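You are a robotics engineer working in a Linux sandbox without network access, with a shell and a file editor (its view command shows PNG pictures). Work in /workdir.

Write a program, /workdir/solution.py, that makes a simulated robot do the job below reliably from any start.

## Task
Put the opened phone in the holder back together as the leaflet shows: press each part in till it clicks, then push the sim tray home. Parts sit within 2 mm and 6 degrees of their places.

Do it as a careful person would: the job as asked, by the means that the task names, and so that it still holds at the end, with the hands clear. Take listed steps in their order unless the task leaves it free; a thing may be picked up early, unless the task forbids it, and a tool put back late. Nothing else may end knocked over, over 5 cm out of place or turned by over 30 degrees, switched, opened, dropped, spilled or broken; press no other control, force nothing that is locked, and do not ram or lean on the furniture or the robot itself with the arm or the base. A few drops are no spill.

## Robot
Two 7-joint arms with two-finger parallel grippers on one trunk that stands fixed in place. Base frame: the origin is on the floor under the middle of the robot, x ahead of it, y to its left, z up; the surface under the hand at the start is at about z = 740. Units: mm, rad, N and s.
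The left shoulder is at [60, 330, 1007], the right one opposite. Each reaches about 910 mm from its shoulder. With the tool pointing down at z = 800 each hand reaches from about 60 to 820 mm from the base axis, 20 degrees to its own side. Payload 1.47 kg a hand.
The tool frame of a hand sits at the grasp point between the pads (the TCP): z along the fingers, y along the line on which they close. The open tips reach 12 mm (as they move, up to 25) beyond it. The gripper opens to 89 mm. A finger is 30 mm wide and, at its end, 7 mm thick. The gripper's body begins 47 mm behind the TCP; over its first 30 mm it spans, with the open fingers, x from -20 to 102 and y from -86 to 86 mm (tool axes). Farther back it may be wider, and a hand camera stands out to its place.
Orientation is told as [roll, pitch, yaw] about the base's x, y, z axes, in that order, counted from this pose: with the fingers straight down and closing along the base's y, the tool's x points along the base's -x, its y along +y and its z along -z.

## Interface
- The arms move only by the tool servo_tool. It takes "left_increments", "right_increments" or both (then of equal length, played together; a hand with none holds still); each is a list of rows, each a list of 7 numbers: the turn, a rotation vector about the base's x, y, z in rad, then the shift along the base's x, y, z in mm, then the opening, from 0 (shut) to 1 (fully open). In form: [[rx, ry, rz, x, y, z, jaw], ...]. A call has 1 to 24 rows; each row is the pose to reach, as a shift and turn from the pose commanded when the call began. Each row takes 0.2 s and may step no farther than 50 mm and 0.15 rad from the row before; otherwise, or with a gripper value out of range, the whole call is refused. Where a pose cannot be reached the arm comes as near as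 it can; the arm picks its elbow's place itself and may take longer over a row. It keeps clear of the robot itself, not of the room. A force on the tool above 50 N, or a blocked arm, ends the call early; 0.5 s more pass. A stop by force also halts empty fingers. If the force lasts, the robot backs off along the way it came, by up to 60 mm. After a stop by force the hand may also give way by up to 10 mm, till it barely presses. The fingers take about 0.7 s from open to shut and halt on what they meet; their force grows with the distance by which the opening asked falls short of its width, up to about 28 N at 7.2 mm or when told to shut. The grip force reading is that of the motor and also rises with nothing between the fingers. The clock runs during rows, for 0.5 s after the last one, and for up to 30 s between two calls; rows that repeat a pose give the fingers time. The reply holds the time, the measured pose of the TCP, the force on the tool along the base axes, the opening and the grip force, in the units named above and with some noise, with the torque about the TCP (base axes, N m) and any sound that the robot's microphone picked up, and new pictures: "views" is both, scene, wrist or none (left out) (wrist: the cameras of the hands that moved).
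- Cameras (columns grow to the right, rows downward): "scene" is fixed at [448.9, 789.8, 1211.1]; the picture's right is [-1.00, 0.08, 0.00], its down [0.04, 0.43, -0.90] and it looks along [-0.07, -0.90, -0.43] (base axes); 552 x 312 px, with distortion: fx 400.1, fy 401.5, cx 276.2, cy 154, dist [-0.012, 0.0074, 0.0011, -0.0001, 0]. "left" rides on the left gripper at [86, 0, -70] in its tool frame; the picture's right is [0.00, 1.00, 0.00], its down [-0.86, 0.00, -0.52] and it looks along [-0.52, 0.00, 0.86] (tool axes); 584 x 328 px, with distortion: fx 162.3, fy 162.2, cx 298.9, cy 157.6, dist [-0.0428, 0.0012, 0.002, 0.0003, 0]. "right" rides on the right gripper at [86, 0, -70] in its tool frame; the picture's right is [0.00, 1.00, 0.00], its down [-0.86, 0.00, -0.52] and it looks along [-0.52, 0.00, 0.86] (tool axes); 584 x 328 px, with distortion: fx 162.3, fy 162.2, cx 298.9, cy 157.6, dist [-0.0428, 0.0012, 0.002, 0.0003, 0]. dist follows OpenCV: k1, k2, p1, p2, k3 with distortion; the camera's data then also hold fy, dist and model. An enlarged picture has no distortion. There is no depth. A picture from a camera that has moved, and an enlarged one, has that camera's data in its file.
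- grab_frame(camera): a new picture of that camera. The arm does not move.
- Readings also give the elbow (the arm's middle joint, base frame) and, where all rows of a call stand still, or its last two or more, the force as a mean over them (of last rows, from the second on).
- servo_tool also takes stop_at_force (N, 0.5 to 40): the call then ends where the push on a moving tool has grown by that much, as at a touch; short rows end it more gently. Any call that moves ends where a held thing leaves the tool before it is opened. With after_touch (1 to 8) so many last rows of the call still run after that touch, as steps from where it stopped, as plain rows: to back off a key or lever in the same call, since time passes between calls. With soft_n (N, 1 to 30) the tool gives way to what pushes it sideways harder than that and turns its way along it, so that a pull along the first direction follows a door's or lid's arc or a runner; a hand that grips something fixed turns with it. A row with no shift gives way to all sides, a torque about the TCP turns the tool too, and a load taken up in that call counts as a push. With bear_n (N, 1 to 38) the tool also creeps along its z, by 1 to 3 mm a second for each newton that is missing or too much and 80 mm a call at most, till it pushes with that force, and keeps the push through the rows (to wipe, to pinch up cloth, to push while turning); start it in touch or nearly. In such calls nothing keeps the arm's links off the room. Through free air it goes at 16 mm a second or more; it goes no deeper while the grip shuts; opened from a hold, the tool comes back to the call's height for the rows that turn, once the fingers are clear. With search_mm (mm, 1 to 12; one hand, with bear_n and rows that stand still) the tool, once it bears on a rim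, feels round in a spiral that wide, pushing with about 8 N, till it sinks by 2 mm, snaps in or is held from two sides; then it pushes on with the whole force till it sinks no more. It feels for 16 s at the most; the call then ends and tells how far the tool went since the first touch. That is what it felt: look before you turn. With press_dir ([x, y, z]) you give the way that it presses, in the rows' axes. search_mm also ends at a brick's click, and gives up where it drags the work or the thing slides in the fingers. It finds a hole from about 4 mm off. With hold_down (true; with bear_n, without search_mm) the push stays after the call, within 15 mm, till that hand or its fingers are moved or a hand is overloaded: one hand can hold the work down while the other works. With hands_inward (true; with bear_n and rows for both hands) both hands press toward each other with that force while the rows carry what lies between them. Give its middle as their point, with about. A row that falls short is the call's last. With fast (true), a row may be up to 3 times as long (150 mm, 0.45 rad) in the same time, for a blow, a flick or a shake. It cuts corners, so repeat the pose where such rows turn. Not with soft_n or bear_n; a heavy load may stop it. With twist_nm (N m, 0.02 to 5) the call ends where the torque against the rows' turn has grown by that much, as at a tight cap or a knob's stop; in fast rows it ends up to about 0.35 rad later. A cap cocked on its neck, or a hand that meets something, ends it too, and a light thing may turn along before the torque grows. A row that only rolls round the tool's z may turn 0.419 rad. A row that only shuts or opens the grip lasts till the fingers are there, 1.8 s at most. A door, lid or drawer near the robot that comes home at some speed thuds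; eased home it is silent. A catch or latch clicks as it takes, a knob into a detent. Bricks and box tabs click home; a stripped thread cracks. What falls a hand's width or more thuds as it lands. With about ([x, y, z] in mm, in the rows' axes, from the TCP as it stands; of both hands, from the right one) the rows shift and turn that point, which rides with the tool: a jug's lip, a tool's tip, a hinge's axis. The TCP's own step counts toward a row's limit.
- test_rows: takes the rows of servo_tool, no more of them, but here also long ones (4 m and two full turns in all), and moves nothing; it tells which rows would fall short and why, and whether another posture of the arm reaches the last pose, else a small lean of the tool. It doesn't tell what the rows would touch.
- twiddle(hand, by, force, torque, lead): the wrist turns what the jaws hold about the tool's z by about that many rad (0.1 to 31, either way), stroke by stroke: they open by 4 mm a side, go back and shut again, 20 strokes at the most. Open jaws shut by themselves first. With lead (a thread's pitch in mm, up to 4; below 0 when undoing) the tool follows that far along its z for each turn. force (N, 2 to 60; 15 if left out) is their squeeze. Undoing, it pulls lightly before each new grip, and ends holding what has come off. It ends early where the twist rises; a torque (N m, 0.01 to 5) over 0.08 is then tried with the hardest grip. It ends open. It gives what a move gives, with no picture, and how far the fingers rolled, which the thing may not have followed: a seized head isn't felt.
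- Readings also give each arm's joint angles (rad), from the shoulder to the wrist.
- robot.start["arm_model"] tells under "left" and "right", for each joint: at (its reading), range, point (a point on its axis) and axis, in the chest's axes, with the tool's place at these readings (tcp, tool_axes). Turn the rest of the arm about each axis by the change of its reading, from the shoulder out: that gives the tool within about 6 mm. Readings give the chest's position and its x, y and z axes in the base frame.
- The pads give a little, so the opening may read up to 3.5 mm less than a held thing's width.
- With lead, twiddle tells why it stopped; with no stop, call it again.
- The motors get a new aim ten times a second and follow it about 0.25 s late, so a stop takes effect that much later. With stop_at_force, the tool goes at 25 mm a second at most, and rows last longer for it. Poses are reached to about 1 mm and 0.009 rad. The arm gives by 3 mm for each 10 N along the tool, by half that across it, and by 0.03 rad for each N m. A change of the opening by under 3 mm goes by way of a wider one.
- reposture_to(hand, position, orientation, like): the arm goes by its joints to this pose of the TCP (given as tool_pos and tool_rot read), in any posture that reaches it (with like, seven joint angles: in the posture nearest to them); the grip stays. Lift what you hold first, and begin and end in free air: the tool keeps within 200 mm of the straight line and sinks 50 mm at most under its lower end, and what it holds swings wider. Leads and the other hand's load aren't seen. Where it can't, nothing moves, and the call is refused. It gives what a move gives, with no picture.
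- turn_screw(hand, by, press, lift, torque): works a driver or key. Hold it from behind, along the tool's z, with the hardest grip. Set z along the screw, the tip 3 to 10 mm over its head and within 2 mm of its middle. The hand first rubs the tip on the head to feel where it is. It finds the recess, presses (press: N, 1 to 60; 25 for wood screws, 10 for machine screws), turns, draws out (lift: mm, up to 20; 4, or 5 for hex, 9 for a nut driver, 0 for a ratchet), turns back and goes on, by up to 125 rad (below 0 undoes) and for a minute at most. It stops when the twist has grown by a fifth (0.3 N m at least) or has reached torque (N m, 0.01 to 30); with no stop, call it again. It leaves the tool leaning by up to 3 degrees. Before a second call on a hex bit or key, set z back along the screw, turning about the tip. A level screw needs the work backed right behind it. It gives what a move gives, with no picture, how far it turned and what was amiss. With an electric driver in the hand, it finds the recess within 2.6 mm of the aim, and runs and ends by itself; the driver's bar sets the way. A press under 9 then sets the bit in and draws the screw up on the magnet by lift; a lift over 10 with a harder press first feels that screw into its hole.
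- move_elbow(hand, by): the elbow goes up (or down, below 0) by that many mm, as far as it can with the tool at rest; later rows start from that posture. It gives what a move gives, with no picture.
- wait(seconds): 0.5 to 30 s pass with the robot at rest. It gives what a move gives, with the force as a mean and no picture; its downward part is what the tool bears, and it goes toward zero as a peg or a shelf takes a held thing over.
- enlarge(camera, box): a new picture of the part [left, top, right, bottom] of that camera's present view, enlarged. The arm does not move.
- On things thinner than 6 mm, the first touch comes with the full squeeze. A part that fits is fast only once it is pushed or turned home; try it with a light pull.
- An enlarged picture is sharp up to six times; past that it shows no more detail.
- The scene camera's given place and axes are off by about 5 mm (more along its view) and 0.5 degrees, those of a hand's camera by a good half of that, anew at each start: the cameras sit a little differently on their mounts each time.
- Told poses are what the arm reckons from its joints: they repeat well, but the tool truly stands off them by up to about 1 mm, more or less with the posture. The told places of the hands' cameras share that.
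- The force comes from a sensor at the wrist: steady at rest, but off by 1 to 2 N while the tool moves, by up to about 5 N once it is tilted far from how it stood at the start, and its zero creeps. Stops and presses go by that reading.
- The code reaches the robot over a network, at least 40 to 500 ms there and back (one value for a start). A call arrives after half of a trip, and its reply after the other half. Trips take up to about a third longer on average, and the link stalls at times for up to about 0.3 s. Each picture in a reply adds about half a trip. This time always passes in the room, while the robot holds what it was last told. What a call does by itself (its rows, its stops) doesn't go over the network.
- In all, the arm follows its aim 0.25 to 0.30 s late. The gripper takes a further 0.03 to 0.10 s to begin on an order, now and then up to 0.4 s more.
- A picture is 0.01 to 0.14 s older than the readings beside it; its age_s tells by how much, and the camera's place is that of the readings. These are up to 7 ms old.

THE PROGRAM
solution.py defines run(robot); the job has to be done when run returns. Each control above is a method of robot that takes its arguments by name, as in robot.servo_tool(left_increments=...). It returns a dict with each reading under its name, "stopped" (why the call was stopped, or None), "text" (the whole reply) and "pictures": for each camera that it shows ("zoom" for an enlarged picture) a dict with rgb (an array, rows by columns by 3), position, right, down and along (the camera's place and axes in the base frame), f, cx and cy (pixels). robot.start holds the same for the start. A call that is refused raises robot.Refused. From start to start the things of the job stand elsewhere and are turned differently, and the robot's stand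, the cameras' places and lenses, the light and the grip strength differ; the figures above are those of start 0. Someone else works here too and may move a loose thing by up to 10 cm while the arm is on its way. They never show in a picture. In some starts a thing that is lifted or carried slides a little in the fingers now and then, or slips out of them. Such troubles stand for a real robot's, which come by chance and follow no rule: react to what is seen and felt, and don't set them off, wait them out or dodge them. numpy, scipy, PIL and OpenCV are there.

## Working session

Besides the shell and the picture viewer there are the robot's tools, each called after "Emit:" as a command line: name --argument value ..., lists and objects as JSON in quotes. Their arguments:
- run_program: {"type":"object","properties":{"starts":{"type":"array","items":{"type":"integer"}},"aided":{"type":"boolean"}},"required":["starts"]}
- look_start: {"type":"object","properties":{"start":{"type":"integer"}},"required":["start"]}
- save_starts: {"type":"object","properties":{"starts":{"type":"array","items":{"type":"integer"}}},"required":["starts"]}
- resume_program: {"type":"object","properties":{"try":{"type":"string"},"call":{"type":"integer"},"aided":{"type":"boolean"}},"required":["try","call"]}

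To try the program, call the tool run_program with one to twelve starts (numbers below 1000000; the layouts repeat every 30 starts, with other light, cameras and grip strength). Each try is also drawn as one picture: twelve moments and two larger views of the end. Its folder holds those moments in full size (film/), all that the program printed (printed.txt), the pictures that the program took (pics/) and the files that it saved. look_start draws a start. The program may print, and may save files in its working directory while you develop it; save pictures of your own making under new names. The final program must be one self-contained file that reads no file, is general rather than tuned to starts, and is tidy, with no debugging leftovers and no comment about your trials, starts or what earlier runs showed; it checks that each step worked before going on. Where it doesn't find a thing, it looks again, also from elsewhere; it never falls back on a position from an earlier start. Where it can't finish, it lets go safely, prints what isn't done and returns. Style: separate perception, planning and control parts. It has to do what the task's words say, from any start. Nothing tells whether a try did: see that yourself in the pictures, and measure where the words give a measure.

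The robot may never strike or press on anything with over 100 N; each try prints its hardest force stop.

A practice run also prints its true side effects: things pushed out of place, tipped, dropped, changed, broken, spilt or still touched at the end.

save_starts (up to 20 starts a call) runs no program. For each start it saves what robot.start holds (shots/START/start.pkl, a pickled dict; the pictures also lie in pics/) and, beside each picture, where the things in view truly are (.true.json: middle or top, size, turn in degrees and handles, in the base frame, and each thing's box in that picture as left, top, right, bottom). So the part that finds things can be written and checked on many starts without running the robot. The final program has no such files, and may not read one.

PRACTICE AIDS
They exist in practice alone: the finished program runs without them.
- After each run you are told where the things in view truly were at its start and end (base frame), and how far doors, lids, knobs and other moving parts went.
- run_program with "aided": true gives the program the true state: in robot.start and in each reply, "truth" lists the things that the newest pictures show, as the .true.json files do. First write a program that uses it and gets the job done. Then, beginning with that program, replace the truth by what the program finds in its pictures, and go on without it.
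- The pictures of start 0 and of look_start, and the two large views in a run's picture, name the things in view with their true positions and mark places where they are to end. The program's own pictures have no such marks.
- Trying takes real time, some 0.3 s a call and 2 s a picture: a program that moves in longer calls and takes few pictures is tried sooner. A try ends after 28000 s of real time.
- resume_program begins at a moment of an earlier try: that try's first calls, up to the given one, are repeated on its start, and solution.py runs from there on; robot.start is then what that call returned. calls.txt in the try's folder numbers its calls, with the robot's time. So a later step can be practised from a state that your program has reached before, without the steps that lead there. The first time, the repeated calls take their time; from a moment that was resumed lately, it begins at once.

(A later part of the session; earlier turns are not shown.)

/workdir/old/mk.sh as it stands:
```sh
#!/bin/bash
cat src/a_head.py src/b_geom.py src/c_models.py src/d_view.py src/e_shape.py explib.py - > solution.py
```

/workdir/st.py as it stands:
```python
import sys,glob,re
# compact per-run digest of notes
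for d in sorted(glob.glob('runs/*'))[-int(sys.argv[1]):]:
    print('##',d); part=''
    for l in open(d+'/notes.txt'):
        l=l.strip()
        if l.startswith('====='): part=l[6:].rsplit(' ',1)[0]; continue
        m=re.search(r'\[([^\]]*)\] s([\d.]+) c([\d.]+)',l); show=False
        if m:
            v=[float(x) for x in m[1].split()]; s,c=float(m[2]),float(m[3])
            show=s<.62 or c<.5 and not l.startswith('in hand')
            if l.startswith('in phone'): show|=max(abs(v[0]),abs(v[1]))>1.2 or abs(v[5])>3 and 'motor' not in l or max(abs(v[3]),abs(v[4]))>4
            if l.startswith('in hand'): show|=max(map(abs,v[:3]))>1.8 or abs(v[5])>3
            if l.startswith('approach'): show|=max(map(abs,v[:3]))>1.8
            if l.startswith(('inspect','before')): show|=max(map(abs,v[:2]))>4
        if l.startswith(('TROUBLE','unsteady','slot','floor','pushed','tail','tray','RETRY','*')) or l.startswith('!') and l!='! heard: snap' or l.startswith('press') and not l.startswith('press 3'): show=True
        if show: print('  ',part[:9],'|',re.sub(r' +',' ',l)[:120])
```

```bash
cd /workdir; python3 st.py 6
```

```text
## runs/028_start1
    | unsteady [ 1.25 0.27 -0.07]
    | unsteady [1.25 0.27 0.03]
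    | unsteady [1.25 0.27 0.03]
    | unsteady [-0.04 -0.78 0.65]
    | unsteady [-0.07 -0.8 0.55]
    | unsteady [ 0.03 -0.7 0.45]
   small cam | unsteady [-0.13 1.45 0.34]
   earpiece | in hand earpiece [ 2. -0.2 0.3 -1.4 -1.1 -0.1] s0.89 c0.86 #18
   vibration | unsteady [-0.41 0.59 0.6 ]
   vibration | unsteady [-0.31 0.59 0.5 ]
   vibration | unsteady [-0.31 0.59 0.5 ]
   loudspeak | unsteady [-0.28 0.54 0.77]
   loudspeak | unsteady [-0.38 0.54 0.87]
   loudspeak | unsteady [-0.38 0.54 0.87]
   loudspeak | unsteady [-0.38 0.54 0.87]
   loudspeak | unsteady [-0.38 0.54 0.87]
   loudspeak | unsteady [-0.38 0.54 0.87]
   ribbon | in phone ribbon [ 0.1 0. 1.2 -0.7 -0.9 4.9] s0.89 c0.99 #44
   ribbon | ! heard: pop None
   cover | ! heard: snap None
   cover | approach cover 60 [ 0. 0.1 -0.4 0. -0. -0.3] s0.59 c0.69 [ 2.62 -0.85] #52
   cover | ! heard: pop None
   cover | press 5 0.21 1
   sim tray | unsteady [0.14 0.81 0.34]
   sim tray | tray sim tray [-0.4 0.7 0.4 0.1 -0.3 0.1] s0.91 c1.00 #57
   sim tray | floor felt - seen 0.98
   sim tray | tray sim tray [-0.2 0.1 0.4 0. 0.3 -0.2] s0.94 c1.00 #59
   sim tray | slot [-0.26 6.86 0.11] [0.3 0.1 0.1]
   sim tray | slot [-0.18 14.86 0.11] [0.3 0.1 0.1]
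   sim tray | unsteady [1.12 0.59 0.29]
   sim tray | unsteady [1.22 0.39 0.39]
   sim tray | unsteady [1.22 0.49 0.39]
   sim tray | tail sim tray [-0.5 0.4 -0. -0.2 -0.4 -0.1] s0.76 c1.00 #60
   sim tray | pushed -0.35 -0.09
## runs/028_start12
    | unsteady [ 0.91 0.24 -0.09]
    | unsteady [ 0.91 0.14 -0.09]
    | unsteady [ 0.91 0.14 -0.09]
   main boar | ! stopped in row 10 (left hand): the held thing left the tool; the commanded pose is now the measured one
   main boar | TROUBLE stopped in row 10 (left hand): the held thing left the tool; the commanded pose is now the measured one
   large cam | approach large camera 0 [ 0.3 -0.4 0.1 -0. 0.1 -0. ] s0.39 c0.78 [0.43 1.15] #4
   large cam | approach large camera 30 [ 0.1 -0.1 -0. -0. 0. 0.1] s0.37 c0.76 [0.35 1.04] #5
   large cam | approach large camera 60 [ 0.1 -0.1 -0. -0. -0. -0.2] s0.34 c0.75 [0.29 0.96] #6
   large cam | approach large camera 90 [-0. 0.6 0.9 0. 0. -0.2] s0.31 c0.68 [0.22 0.89] #7
   large cam | approach large camera 120 [ 0.7 2.7 -0.2 -0. 0. 0.4] s0.27 c0.63 [0.15 0.83] #8
   large cam | TROUBLE the phone is not to be seen
   small cam | inspect small camera [ 6.1 -10.5 -0.8 0. 0. -4.3] s0.24 c0.58 #9
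   small cam | inspect small camera [ 4.6 -10.2 0.6 -0. -0. -9.3] s0.26 c0.58 #10
   small cam | TROUBLE it is not to be seen
   earpiece | unsteady [0.26 0.71 0.4 ]
   earpiece | approach earpiece 0 [-2.1 -0.4 -0.1 0. -0.1 0.1] s0.32 c0.77 [0.52 1.18] #13
   earpiece | approach earpiece 30 [ 2.4 -0.3 0.2 -0. -0.1 0.2] s0.31 c0.76 [0.45 1.06] #14
   earpiece | approach earpiece 60 [ 0.1 -0.5 -0.2 -0.1 0.1 0.8] s0.30 c0.76 [0.39 0.97] #15
   earpiece | approach earpiece 90 [ 1.6 0.7 1.3 -0. -0. 0.4] s0.26 c0.73 [0.33 0.9 ] #16
   earpiece | approach earpiece 120 [ 1.5 -1.5 -1.3 -0. 0. 0.2] s0.32 c0.69 [0.27 0.83] #17
   earpiece | TROUBLE the phone is not to be seen
   vibration | approach vibration motor 0 [ 0.3 0.3 -0.1 -0. 0. 0.1] s0.34 c0.88 [0.46 0.89] #20
   vibration | approach vibration motor 30 [ 0.7 0.2 -0.6 0. 0.2 -0.2] s0.31 c0.88 [0.41 0.8 ] #21
   vibration | approach vibration motor 60 [ 0.4 0.1 -0.6 -0.1 0. -0.3] s0.38 c0.90 [0.35 0.73] #22
   vibration | approach vibration motor 90 [ 0.4 0.2 -0.1 -0. 0.1 0.1] s0.45 c0.95 [0.29 0.67] #23
   vibration | TROUBLE the phone is not to be seen
   charging  | unsteady [ 0.54 0.64 -0.13]
   charging  | approach charging board 0 [ 0.5 0.4 -0.1 -0. 0.1 -0.1] s0.35 c0.87 [0.51 0.96] #26
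   charging  | approach charging board 30 [-1.9 0.3 -0.5 -0. 0.1 0.3] s0.34 c0.88 [0.45 0.86] #27
   charging  | approach charging board 60 [ 0.3 0.3 -0.3 -0. 0. -0.1] s0.31 c0.87 [0.4 0.79] #28
   charging  | approach charging board 90 [ 0.4 0.1 -0.8 -0. 0. -0.2] s0.35 c0.91 [0.34 0.71] #29
   charging  | approach charging board 120 [ 0.4 0.3 0.1 -0. 0. 0.1] s0.36 c0.91 [0.29 0.65] #30
   charging  | TROUBLE the phone is not to be seen
   loudspeak | approach loudspeaker 0 [-2.3 0.3 -0.6 -0. 0.2 -0.3] s0.31 c0.85 [0.57 1.06] #33
   loudspeak | approach loudspeaker 30 [ 0.1 0.1 0. -0. 0.1 0. ] s0.36 c0.84 [0.5 0.94] #34
   loudspeak | approach loudspeaker 60 [ 0.3 0.1 -0.2 -0. 0. 0.2] s0.32 c0.82 [0.45 0.85] #35
   loudspeak | approach loudspeaker 90 [ 0.4 -0.1 -0.3 -0. 0. -0.1] s0.30 c0.82 [0.39 0.77] #36
   loudspeak | approach loudspeaker 120 [ 0.5 -0.1 -0.2 -0. 0.1 -0.1] s0.32 c0.84 [0.33 0.7 ] #37
   loudspeak | TROUBLE the phone is not to be seen
   battery | approach battery 0 [-2.5 -0.2 -0.3 0. -0. -0.2] s0.20 c0.57 [ 2.9 -0.96] #40
   battery | approach battery 30 [-2.9 0.2 2.6 0. 0. 0.6] s0.29 c0.71 [ 2.81 -0.93] #41
   battery | approach battery 60 [ 0.9 -0.3 3.4 -0. 0. 0.6] s0.38 c0.88 [ 2.75 -0.89] #42
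   battery | approach battery 90 [ 1.2 -0.1 2.5 -0. -0. 0.3] s0.40 c0.88 [ 2.67 -0.86] #43
   battery | approach battery 120 [ 0.3 1.2 1.1 0. -0.1 0.4] s0.34 c0.83 [ 2.6 -0.83] #44
   battery | TROUBLE the phone is not to be seen
   ribbon | unsteady [-0.55 0.49 -0.38]
   ribbon | approach ribbon 0 [-1.6 -0.1 -2.2 0. 0. 0. ] s0.28 c0.87 [0.67 1.07] #47
   ribbon | approach ribbon 30 [-1.1 0.1 1.6 0. -0.1 -0.4] s0.26 c0.82 [0.64 0.95] #48
   ribbon | approach ribbon 60 [-0.8 2.3 0.3 0.1 -0. -0.3] s0.31 c0.82 [0.63 0.86] #49
   ribbon | approach ribbon 90 [-2.2 1.3 0.5 -0. -0.1 -0.3] s0.31 c0.82 [0.59 0.78] #50
   ribbon | approach ribbon 120 [-1.1 4.3 1.9 0.1 0. -0.1] s0.30 c0.82 [0.55 0.72] #51
   ribbon | TROUBLE the phone is not to be seen
   shield | inspect shield [ 0.4 -9. 3.3 0. -0. -1.8] s0.90 c1.00 #52
   shield | TROUBLE the fingers met something on their way down
   cover | approach cover 60 [-0.3 1.5 1.2 0. -0. 0.5] s0.30 c0.88 [ 2.77 -0.92] #56
   cover | approach cover 90 [ 0.1 -1.4 1. -0. 0. 0.1] s0.33 c0.89 [ 2.69 -0.9 ] #57
   cover | approach cover 120 [-0.2 0.7 1.2 0. -0. 0.3] s0.38 c0.89 [ 2.62 -0.88] #58
   cover | TROUBLE the phone is not to be seen
   sim tray | unsteady [ 0.22 0.76 -0.07]
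   sim tray | unsteady [ 0.36 0.62 -0.47]
   sim tray | unsteady [ 0.36 0.62 -0.47]
   sim tray | unsteady [ 0.36 0.62 -0.47]
   sim tray | tray sim tray [-0.7 0.8 1.1 -0.1 -0.4 0.1] s0.94 c1.00 #61
   sim tray | unsteady [ 0.35 0.63 -0.52]
   sim tray | approach sim tray 0 [ 1.6 0. -0.7 -0. -0.1 -0.1] s0.89 c0.09 [ 2.89 -1.07] #62
   sim tray | floor felt - seen -0.54
   sim tray | tray sim tray [-0. 0.1 -0.1 0.5 0.1 -0.1] s0.96 c1.00 #63
   sim tray | slot [-0.55 6.24 -0.15] [ 0.3 -0.2 0.5]
   sim tray | slot [-0.42 10.84 -0.94] [ 0.3 -0.2 0.5]
   sim tray | slot [0.52 0.82 0.72] [ 0.1 -0.8 0.3]
   sim tray | slot [-0.23 6.84 -0.45] [ 0.1 -0.2 0.5]
   sim tray | slot [ 0.66 10.84 -0.55] [ 0.1 -1.2 0. ]
   sim tray | slot [-0.94 0.62 1.92] [ 0.2 -1. 0.4]
   sim tray | slot [ 0.29 6.94 -1.15] [ 0. -0.3 0.4]
   sim tray | slot [ 0.32 10.78 -1.1 ] [ 0.2 -1. 0.5]
   sim tray | slot [0.48 0.62 1.12] [ 0. -1.1 0.4]
   sim tray | slot [-0.51 6.88 -1.41] [ 0. -0.1 0.6]
   sim tray | slot [-0.28 10.78 -1.51] [ 0.2 -1. 0.5]
   sim tray | slot [-0.31 0.78 1.9 ] [ 0.2 -0.9 0.2]
   sim tray | slot [ 0.25 6.85 -1.24] [ 0. -0.3 0.6]
   sim tray | slot [ 0.38 11.05 -1.44] [ 0.1 -0.9 0.2]
   sim tray | TROUBLE it does not enter its slot
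## runs/028_start15
    | unsteady [ 1.06 0.02 -0.17]
    | unsteady [ 0.96 -0.08 -0.17]
    | unsteady [ 0.96 0.02 -0.17]
   earpiece | in phone earpiece [-0.5 0.7 1.2 -0.3 5.1 -0.2] s0.81 c0.93 #19
   vibration | in phone vibration motor [-4.8 -0.2 0.9 0.2 19. -2.6] s0.91 c0.85 #24
   vibration | press 5 -1.88 0
   vibration | press 9 -2.18 0
   vibration | press 15 -3.28 0
   loudspeak | unsteady [0.76 0.26 0.03]
   battery | approach battery 0 [ 0.4 1. 0.4 -0. -0. 0.3] s0.46 c0.79 [ 2.68 -0.57] #37
   ribbon | approach ribbon 0 [-0.2 -0.1 0. 0. 0. -0. ] s0.58 c0.91 [0.91 0.66] #43
   cover | approach cover 60 [-0.8 -0.9 0.8 0. -0. -0. ] s0.41 c0.65 [ 2.36 -0.7 ] #53
   cover | approach cover 90 [-0.3 -0.3 0.3 -0. -0.1 -0. ] s0.55 c0.81 [ 2.24 -0.68] #54
   sim tray | unsteady [ 0.79 0.03 -0.23]
   sim tray | unsteady [ 0.82 -0.03 -0.33]
   sim tray | tray sim tray [-0.8 0.5 2. -0.3 15.9 0.2] s0.90 c1.00 #59
   sim tray | tray sim tray [-0.6 0.6 0.3 -0.4 -0.2 0.1] s0.94 c1.00 #60
   sim tray | unsteady [0.82 0.06 0.27]
   sim tray | unsteady [0.82 0.16 0.17]
   sim tray | unsteady [0.82 0.06 0.17]
   sim tray | floor felt - seen 0.73
   sim tray | unsteady [0.82 0.06 0.17]
   sim tray | unsteady [0.82 0.06 0.17]
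   sim tray | unsteady [0.82 0.06 0.17]
   sim tray | tray sim tray [-0.2 0.1 -0. 0.1 0.1 0. ] s0.94 c1.00 #62
   sim tray | slot [0.13 4.05 0.06] [ 0.9 -0.4 0.3]
   sim tray | slot [-0.25 8.15 0.06] [ 0.8 -0.3 0. ]
   sim tray | slot [-0.13 15.25 0.06] [ 0.8 -0.4 -0.2]
   sim tray | unsteady [ 0.93 0.05 -0.07]
   sim tray | unsteady [ 0.93 0.15 -0.17]
   sim tray | unsteady [ 0.93 0.15 -0.07]
   sim tray | tail sim tray [-0.1 0.7 0.1 -2.5 -0.6 0.2] s0.76 c1.00 #63
   sim tray | pushed 0.14 -0.39
## runs/028_start27
    | unsteady [ 0.05 1.67 -0.1 ]
    | unsteady [ 0.05 1.67 -0.2 ]
    | unsteady [ 0.05 1.67 -0.2 ]
    | unsteady [-0.55 0.76 -0.1 ]
    | unsteady [-0.55 0.76 -0.2 ]
    | unsteady [-0.55 0.86 -0.1 ]
   main boar | unsteady [-0.84 0. -0.13]
   main boar | in phone main board [-2.9 5.6 1.1 -0.3 3.9 1. ] s0.31 c0.65 #4
   main boar | TROUBLE the fingers felt nothing there
   large cam | unsteady [0.86 1.41 0.28]
   large cam | approach large camera 0 [-0.2 -0.1 0.1 -0. 0.1 -0. ] s0.42 c0.79 [ 3.05 -1.48] #7
   large cam | approach large camera 30 [-0.4 -0.2 0.2 -0. 0. -0.2] s0.44 c0.79 [ 2.98 -1.48] #8
   large cam | approach large camera 60 [-0.3 0. 0.2 -0.1 0. -0.1] s0.45 c0.80 [ 2.89 -1.47] #9
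   large cam | approach large camera 90 [-1.2 -0.4 -0.1 -0. 0.1 -0.5] s0.43 c0.84 [ 2.81 -1.45] #10
   large cam | approach large camera 120 [-0.5 -2.2 -2.3 0. 0.1 -0.4] s0.45 c0.84 [ 2.73 -1.44] #11
   large cam | TROUBLE the phone is not to be seen
   small cam | approach small camera 0 [-0.4 -0. -0.1 -0. 0.1 -0. ] s0.59 c0.87 [ 3.01 -1.47] #14
   small cam | in phone small camera [ 1.6 3.4 1.1 -2.7 0.9 -1.4] s0.44 c0.71 #16
   small cam | press 5 2.68 0
   small cam | press 9 2.48 0
   small cam | press 15 2.35 0
   earpiece | approach earpiece 0 [ 0.5 -0.2 0.1 0. 0. 0. ] s0.43 c0.82 [ 3.06 -1.49] #19
   earpiece | approach earpiece 30 [ 0.4 -0.5 0.3 0. 0.1 -0. ] s0.45 c0.83 [ 3.02 -1.49] #20
   earpiece | approach earpiece 60 [ 0.4 -0.4 0.4 0. 0.1 -0.1] s0.48 c0.88 [ 2.93 -1.47] #21
   earpiece | approach earpiece 90 [-0. -0.3 0.3 0. 0. -0.6] s0.47 c0.88 [ 2.84 -1.46] #22
   earpiece | approach earpiece 120 [ 0.2 3.7 -0.1 0. -0. -0. ] s0.53 c0.93 [ 2.76 -1.44] #23
   earpiece | in phone earpiece [-0.9 6.1 1.3 6.1 8.9 -2. ] s0.95 c0.91 #25
   earpiece | press 5 1.89 0
   earpiece | press 9 1.56 0
   earpiece | press 15 0.45 0
   vibration | approach vibration motor 0 [-0.5 -3.5 0.6 -0. -0.2 0.3] s0.42 c0.89 [ 2.65 -1.39] #28
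   vibration | approach vibration motor 30 [-0.7 4. 0.6 -0.1 -0.1 -0.2] s0.48 c0.94 [ 2.56 -1.37] #29
   vibration | approach vibration motor 60 [-0.3 -3.2 0.3 -0. -0.1 0.6] s0.39 c0.94 [ 2.48 -1.37] #30
   vibration | approach vibration motor 90 [-0.4 -3.1 1.9 0. -0.1 0.3] s0.62 c0.97 [ 2.4 -1.36] #31
   vibration | TROUBLE the fingers felt nothing there
   charging  | approach charging board 0 [ 0.5 -0.9 -1. -0.1 -0.1 -0.8] s0.33 c0.88 [ 2.72 -1.35] #36
   charging  | approach charging board 30 [ 0.3 -0.6 -1. 0.1 -0.2 -0. ] s0.41 c0.90 [ 2.64 -1.33] #37
   charging  | approach charging board 60 [ 0.5 -0.3 -1.1 0. -0.2 -0.1] s0.42 c0.90 [ 2.55 -1.31] #38
   charging  | approach charging board 90 [ 0.5 -0.2 -0.7 0. -0.1 -0.1] s0.49 c0.94 [ 2.47 -1.3 ] #39
   charging  | approach charging board 120 [ 0.7 -0.1 -0.8 -0. -0.1 -0.1] s0.60 c0.98 [ 2.39 -1.3 ] #40
   loudspeak | approach loudspeaker 0 [ 0.4 -0.4 -0.8 -0.1 0. -0.9] s0.35 c0.86 [ 2.81 -1.31] #45
   loudspeak | approach loudspeaker 30 [-0.4 -0.6 -0.1 0.1 -0.2 0.1] s0.41 c0.89 [ 2.72 -1.29] #46
   loudspeak | approach loudspeaker 60 [ 0.1 -0.2 -0.6 -0. -0.1 -0.1] s0.54 c0.89 [ 2.63 -1.27] #47
   battery | unsteady [-0.68 0.29 -0.55]
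   battery | unsteady [-0.71 0.45 -0.52]
   battery | unsteady [-0.74 0.37 -0.52]
   battery | in phone battery [ 1.3 0.1 0.4 -0.3 1.1 -0.4] s0.97 c0.99 #54
   ribbon | press 5 1.26 0
   ribbon | press 9 1.26 0
   ribbon | press 15 1.16 0
   shield | unsteady [-0.47 0.65 0.02]
   shield | approach shield 0 [-0.3 0.1 0.6 0. -0.1 -0.2] s0.55 c0.84 [0.64 1.13] #62
   shield | press 5 1.13 0
   shield | press 9 0.44 0
   shield | press 15 0.44 0
   cover | approach cover 60 [ 0.3 0. -0.7 0. -0. -0.2] s0.60 c0.68 [0.41 0.9 ] #67
   cover | in phone cover [ 2.5 0.5 0.7 -0.7 0.8 0.3] s0.94 c0.86 #69
   cover | press 5 1.28 0
   cover | press 9 1.18 0
   cover | press 15 1.08 0
   sim tray | unsteady [ 0.02 1.7 -0.25]
   sim tray | unsteady [-0.29 1.79 -0.25]
   sim tray | unsteady [-0.29 1.69 -0.25]
   sim tray | unsteady [-0.29 1.39 -0.25]
   sim tray | unsteady [-0.29 1.39 -0.25]
   sim tray | unsteady [-0.29 1.39 -0.25]
   sim tray | tray sim tray [ 0.3 0.3 0.3 -0.5 0.6 0.3] s0.94 c1.00 #72
   sim tray | TROUBLE the fingers did not feel the cover
## runs/028_start6
    | unsteady [-1.18 -0.37 -0.13]
    | unsteady [-1.28 -0.37 -0.13]
    | unsteady [-1.28 -0.37 -0.13]
   earpiece | unsteady [-0.41 -0.7 0.1 ]
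   earpiece | in hand earpiece [-0.5 1.7 -0.2 1.5 0.6 0.5] s0.60 c0.96 #18
   charging  | in hand charging board [ 0.3 0.2 0.4 -1.7 3.8 0.1] s0.60 c0.50 #28
   battery | unsteady [-0.32 0.63 -0.6 ]
   battery | unsteady [-0.4 0.75 -0.6 ]
   battery | unsteady [-0.4 0.75 -0.7 ]
   battery | in phone battery [ 1.3 0. 0.5 -0.2 1.3 -0.3] s0.91 c0.99 #39
   cover | approach cover 60 [-0.1 0.1 0.1 0. -0. -0.2] s0.59 c0.67 [-0.68 0.84] #52
   cover | press 5 -0.02 0
   cover | press 9 -0.12 0
   cover | press 15 -0.11 0
   sim tray | tray sim tray [ 0.5 1. 0.6 0.5 -0.7 -0.4] s0.95 c1.00 #57
   sim tray | unsteady [-0.72 -0.48 -0.28]
   sim tray | unsteady [-0.62 -0.68 -0.28]
   sim tray | unsteady [-0.62 -0.68 -0.28]
   sim tray | floor felt - seen 0.89
   sim tray | unsteady [-0.62 -0.68 -0.28]
   sim tray | unsteady [-0.62 -0.68 -0.28]
   sim tray | unsteady [-0.62 -0.58 -0.28]
   sim tray | tray sim tray [ 0.2 0.4 0.3 0.2 -0. 0. ] s0.96 c1.00 #59
   sim tray | slot [-0.51 6.83 -0.28] [-0.1 0.2 -0.1]
   sim tray | slot [-0.34 15.43 -0.28] [ 0.1 -0.1 -0.2]
   sim tray | unsteady [-0.73 -0.38 -0.28]
   sim tray | unsteady [-0.63 -0.48 -0.28]
   sim tray | unsteady [-0.63 -0.48 -0.28]
   sim tray | tail sim tray [-0.2 0.6 0.2 -3.7 0.1 -0. ] s0.76 c1.00 #60
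   sim tray | pushed 0.44 -0.57
## runs/028_start8
    | unsteady [ 1.08 -1.01 0.4 ]
    | unsteady [ 1.08 -0.91 0.4 ]
    | unsteady [ 1.08 -0.91 0.3 ]
    | unsteady [ 0.65 -0.18 0.61]
   main boar | unsteady [ 0.69 0.27 -0.46]
   main boar | in phone main board [ 2.9 -4.7 0.9 1.4 1.7 0.8] s0.35 c0.49 #4
   main boar | TROUBLE the fingers felt nothing there
   large cam | approach large camera 0 [-3.9 -0.5 -0.1 0. -0. -0.1] s0.53 c0.79 [ 3.05 -1.43] #7
   large cam | in phone large camera [ 3.3 0.4 1.4 -2.9 -4. -2.2] s0.72 c1.00 #9
   large cam | press 5 5.11 0
   large cam | press 9 5.11 0
   large cam | press 15 5.19 0
   small cam | approach small camera 0 [ 3.1 -0.1 -0.1 -0. -0. 0.1] s0.57 c0.87 [ 3. -1.36] #12
   earpiece | approach earpiece 0 [ 0.3 -0.3 0.4 -0. -0. -0. ] s0.60 c0.87 [ 3.06 -1.45] #17
   earpiece | in phone earpiece [-0.3 0.4 0.9 4.6 -0.9 0.9] s0.65 c0.35 #19
   earpiece | TROUBLE the fingers felt nothing there
   vibration | approach vibration motor 0 [ 0.1 0.3 0. 0.1 -0.1 -0.1] s0.46 c0.86 [ 2.8 -1.46] #22
   vibration | approach vibration motor 30 [-0. 0.2 -0.1 0.1 -0. -0.1] s0.48 c0.86 [ 2.71 -1.46] #23
   vibration | approach vibration motor 60 [ 0.3 0.4 -0.3 0.1 -0.1 -0.1] s0.50 c0.90 [ 2.61 -1.45] #24
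   charging  | approach charging board 0 [ 0.4 0.1 -0.1 0.1 -0. 0.1] s0.44 c0.84 [ 2.87 -1.39] #30
   charging  | unsteady [ 0.68 0.49 -0.16]
   charging  | approach charging board 30 [ 0.3 0.2 -0.1 0.1 -0. 0.2] s0.46 c0.86 [ 2.78 -1.39] #31
   charging  | approach charging board 60 [ 0.4 0.2 -0.4 0. 0. 0.1] s0.49 c0.86 [ 2.68 -1.37] #32
   charging  | approach charging board 90 [ 0.4 0.3 -0.4 0. -0. 0.1] s0.54 c0.90 [ 2.59 -1.37] #33
   loudspeak | approach loudspeaker 0 [ 0.1 0.1 0.1 0.2 -0.1 0. ] s0.43 c0.82 [ 2.97 -1.34] #38
   loudspeak | approach loudspeaker 30 [0.3 0.1 0.1 0. 0. 0.1] s0.47 c0.85 [ 2.87 -1.32] #39
   loudspeak | unsteady [ 0.27 0.8 -0.3 ]
   loudspeak | approach loudspeaker 60 [0.3 0. 0.3 0.1 0. 0. ] s0.55 c0.85 [ 2.77 -1.31] #40
   loudspeak | unsteady [0.89 0.2 0.1 ]
   battery | ! stopped in row 11 (right hand): the held thing left the tool; the commanded pose is now the measured one
   battery | TROUBLE stopped in row 11 (right hand): the held thing left the tool; the commanded pose is now the measured one
   ribbon | unsteady [ 0.51 -0.11 0.77]
   ribbon | approach ribbon 0 [-0.3 -0.6 0.2 -0. 0. -0. ] s0.61 c0.92 [ 2.94 -1.45] #47
   ribbon | press 5 0.96 0
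   ribbon | press 9 0.86 0
   ribbon | press 15 0.96 0
   shield | approach shield 30 [ 0.6 -2.1 0.1 -0. -0. -0.2] s0.42 c0.75 [ 2.73 -1.05] #52
   shield | approach shield 60 [ 0.4 -0.7 0.4 0.1 0. 0.1] s0.42 c0.72 [ 2.65 -1. ] #53
   shield | approach shield 90 [ 0.3 -1.2 0.7 0.1 0. 0.1] s0.44 c0.71 [ 2.57 -0.98] #54
   shield | approach shield 120 [ 0.6 -1.1 0.5 0. -0. 0.3] s0.41 c0.68 [ 2.48 -0.96] #55
   shield | TROUBLE the phone is not to be seen
   cover | approach cover 60 [ 0.6 -0.2 0.4 0. -0.1 -0. ] s0.52 c0.63 [ 2.56 -0.94] #58
   cover | in phone cover [ 1.9 0.5 1.6 -0.3 -1.8 0.3] s0.90 c0.88 #60
   cover | press 5 2.80 0
   cover | press 9 2.70 0
   cover | press 15 2.70 0
   sim tray | unsteady [ 0.94 -0.44 0.5 ]
   sim tray | unsteady [ 0.94 -0.44 0.6 ]
   sim tray | unsteady [ 0.94 -0.44 0.6 ]
   sim tray | unsteady [ 0.84 -0.64 0.6 ]
   sim tray | unsteady [ 0.94 -0.64 0.6 ]
   sim tray | unsteady [ 0.84 -0.64 0.6 ]
   sim tray | tray sim tray [-0.4 0.1 0.5 -0.4 5.5 -0. ] s0.91 c1.00 #63
   sim tray | unsteady [ 0.74 -0.64 0.6 ]
   sim tray | unsteady [ 0.74 -0.64 0.6 ]
   sim tray | unsteady [ 0.74 -0.64 0.6 ]
   sim tray | tray sim tray [-0.4 0.2 0. -0.3 0. 0.2] s0.88 c1.00 #64
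   sim tray | unsteady [0.85 0.03 0.39]
   sim tray | unsteady [ 0.95 -0.07 0.39]
   sim tray | unsteady [ 0.95 -0.07 0.39]
   sim tray | approach sim tray 0 [ 0.6 0.8 2.5 0. -0.1 -0.2] s0.81 c0.96 [ 2.7 -0.94] #65
   sim tray | floor felt - seen 1.90
   sim tray | unsteady [ 0.95 -0.07 0.39]
   sim tray | unsteady [ 0.95 -0.07 0.39]
   sim tray | unsteady [ 0.95 -0.07 0.39]
   sim tray | tray sim tray [ 0.1 -0.6 0.1 0.2 -0.3 0.1] s0.89 c1.00 #66
   sim tray | slot [0.04 1.11 0.01] [ 0.5 -0.1 -0.3]
   sim tray | slot [-0.1 1.2 0.19] [ 0.6 -0.1 -0.3]
   sim tray | slot [ 0.69 1.01 -0.09] [ 0.4 -0.2 -0.3]
   sim tray | slot [-0.26 0.93 0.23] [ 0.3 -0.2 -0.4]
   sim tray | slot [ 0.19 1.01 -0.79] [ 0.7 -0.3 -0.4]
   sim tray | slot [-0.44 7.1 1.81] [ 0.3 0.5 -0.3]
   sim tray | ! heard: pop
   sim tray | slot [-0.2 15.19 1.69] [ 0.3 -0.9 0. ]
   sim tray | unsteady [ 1.04 -0.16 0.52]
   sim tray | unsteady [ 1.04 -0.16 0.52]
   sim tray | unsteady [ 1.14 -0.16 0.42]
   sim tray | tail sim tray [-0.5 -1.4 -0.6 9.2 -0.4 -0.1] s0.88 c1.00 #67
   sim tray | pushed -2.54 0.96
```

```bash
cd /workdir && wc -l src/* && cat mk.sh && cat tail_full.py && cat devlib.py && cat ed.py && cat st.py
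```

```text
   14 src/a_head.py
   66 src/b_geom.py
   85 src/c_models.py
   59 src/d_view.py
  161 src/e_shape.py
   64 src/f_locate.py
   76 src/g_plan.py
  115 src/h_arm.py
  325 src/i_job.py
  965 total
#!/bin/bash
cat src/[a-y]_*.py devlib.py - > solution.py
def run(robot):
    fitted=[]; H={s:Hand(robot,s,fitted) for s in ('left','right')}
    H['right'].park(); H['left'].measure_phone(); H['left'].park(); H['right'].measure_phone(); cur='right'
    for p in PARTS:
        if p.side!=cur: H[cur].park(); cur=p.side
        print('=====',p.name,robot.start['clock'] if 0 else H[cur].arm.reply['clock'])
        try: ok=H[cur].fit_tray() if p is TRAY else H[cur].fit_part(p)
        except Trouble as t: ok=False; print('TROUBLE',t)
        RES.append(p.name+':'+str(ok)); fitted.append(p)
    H[cur].park(); summary()
import pickle
np.set_printoptions(precision=2,suppress=True,linewidth=170)
LOG=[]
def note(*w):
    out=[]; view=[x for x in w if isinstance(x,View)]; m=[x for x in w if isinstance(x,Match)]; fr=[x for x in w if isinstance(x,Frame)]
    for x in w:
        if isinstance(x,Match):
            d=fr[0].step_to(x.pose)*[1,1,1,57.3,57.3,57.3] if fr else np.r_[x.pose.origin,np.degrees(x.pose.yaw)]
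            out.append('%s s%.2f c%.2f'%(np.round(d,1),x.score,x.colour))
        elif isinstance(x,Frame):
            if not m: out.append(str(np.r_[x.origin,np.degrees(x.yaw)]))
        elif isinstance(x,(View,dict)): pass
        elif isinstance(x,(float,np.floating)): out.append('%.2f'%x)
        else: out.append(str(x))
    if view:
        v=view[0]; fz=lambda f:(f.origin,f.axes)
        LOG.append(dict(tag=w[0],name=w[1],img=np.clip(v.image,0,255).astype(np.uint8),camera=fz(v.camera),focal=v.focal,centre=v.centre,dist=v.dist,pose=fz(m[0].pose) if m else None,guess=fz(fr[0]) if fr else None))
        LOG[-1].update(*[x for x in w if isinstance(x,dict)])
        with open('log.pkl','ab') as f: pickle.dump(LOG[-1],f)
        out.append('#%d'%(len(LOG)-1))
    print(*out)
class Resumed:
    """dev only: gives a resumed robot the start's arm model and pictures"""
    def __init__(s,robot,n):
        s.r=robot; s.start=pickle.load(open(f'/workdir/shots/{n}/start.pkl','rb'))
    def __getattr__(s,k): return getattr(s.r,k)
def resumed_hand(robot,n,side,mount=None,phone=None):
    h=Hand(Resumed(robot,n),side,[]); a=h.arm; a.reply=robot.start; a.aim=a.pose; a.opening=a.gap
    if mount is not None: a.mount=np.array(mount,float)
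    h.phone=phone
    return h
RES=[]; _print=print; _f=open('notes.txt','w')
def print(*a): _print(*a,file=_f); _f.flush()
def summary(): _print('FAILED',[r for r in RES if 'True' not in r])
def sub(f,a,b,n=1):
    f=f if '/' in f or '.' in f else [x for x in __import__('glob').glob('src/*.py') if x[4]==f][0]
    s=open(f).read(); assert a in s,(f,a); open(f,'w').write(s.replace(a,b,n))
import sys,glob,re
# compact per-run digest of notes
for d in sorted(glob.glob('runs/*'))[-int(sys.argv[1]):]:
    print('##',d); part=''
    for l in open(d+'/notes.txt'):
        l=l.strip()
        if l.startswith('====='): part=l[6:].rsplit(' ',1)[0]; continue
        m=re.search(r'\[([^\]]*)\] s([\d.]+) c([\d.]+)',l); show=False
        if m:
            v=[float(x) for x in m[1].split()]; s,c=float(m[2]),float(m[3])
            show=s<.62 or c<.5 and not l.startswith('in hand')
            if l.startswith('in phone'): show|=max(abs(v[0]),abs(v[1]))>1.2 or abs(v[5])>3 and 'motor' not in l or max(abs(v[3]),abs(v[4]))>4
            if l.startswith('in hand'): show|=max(map(abs,v[:3]))>1.8 or abs(v[5])>3
            if l.startswith('approach'): show|=max(map(abs,v[:3]))>1.8
            if l.startswith(('inspect','before')): show|=max(map(abs,v[:2]))>4
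        if l.startswith(('TROUBLE','unsteady','slot','floor','pushed','tail','tray','RETRY','*')) or l.startswith('!') and l!='! heard: snap' or l.startswith('press') and not l.startswith('press 3'): show=True
        if show: print('  ',part[:9],'|',re.sub(r' +',' ',l)[:120])
```

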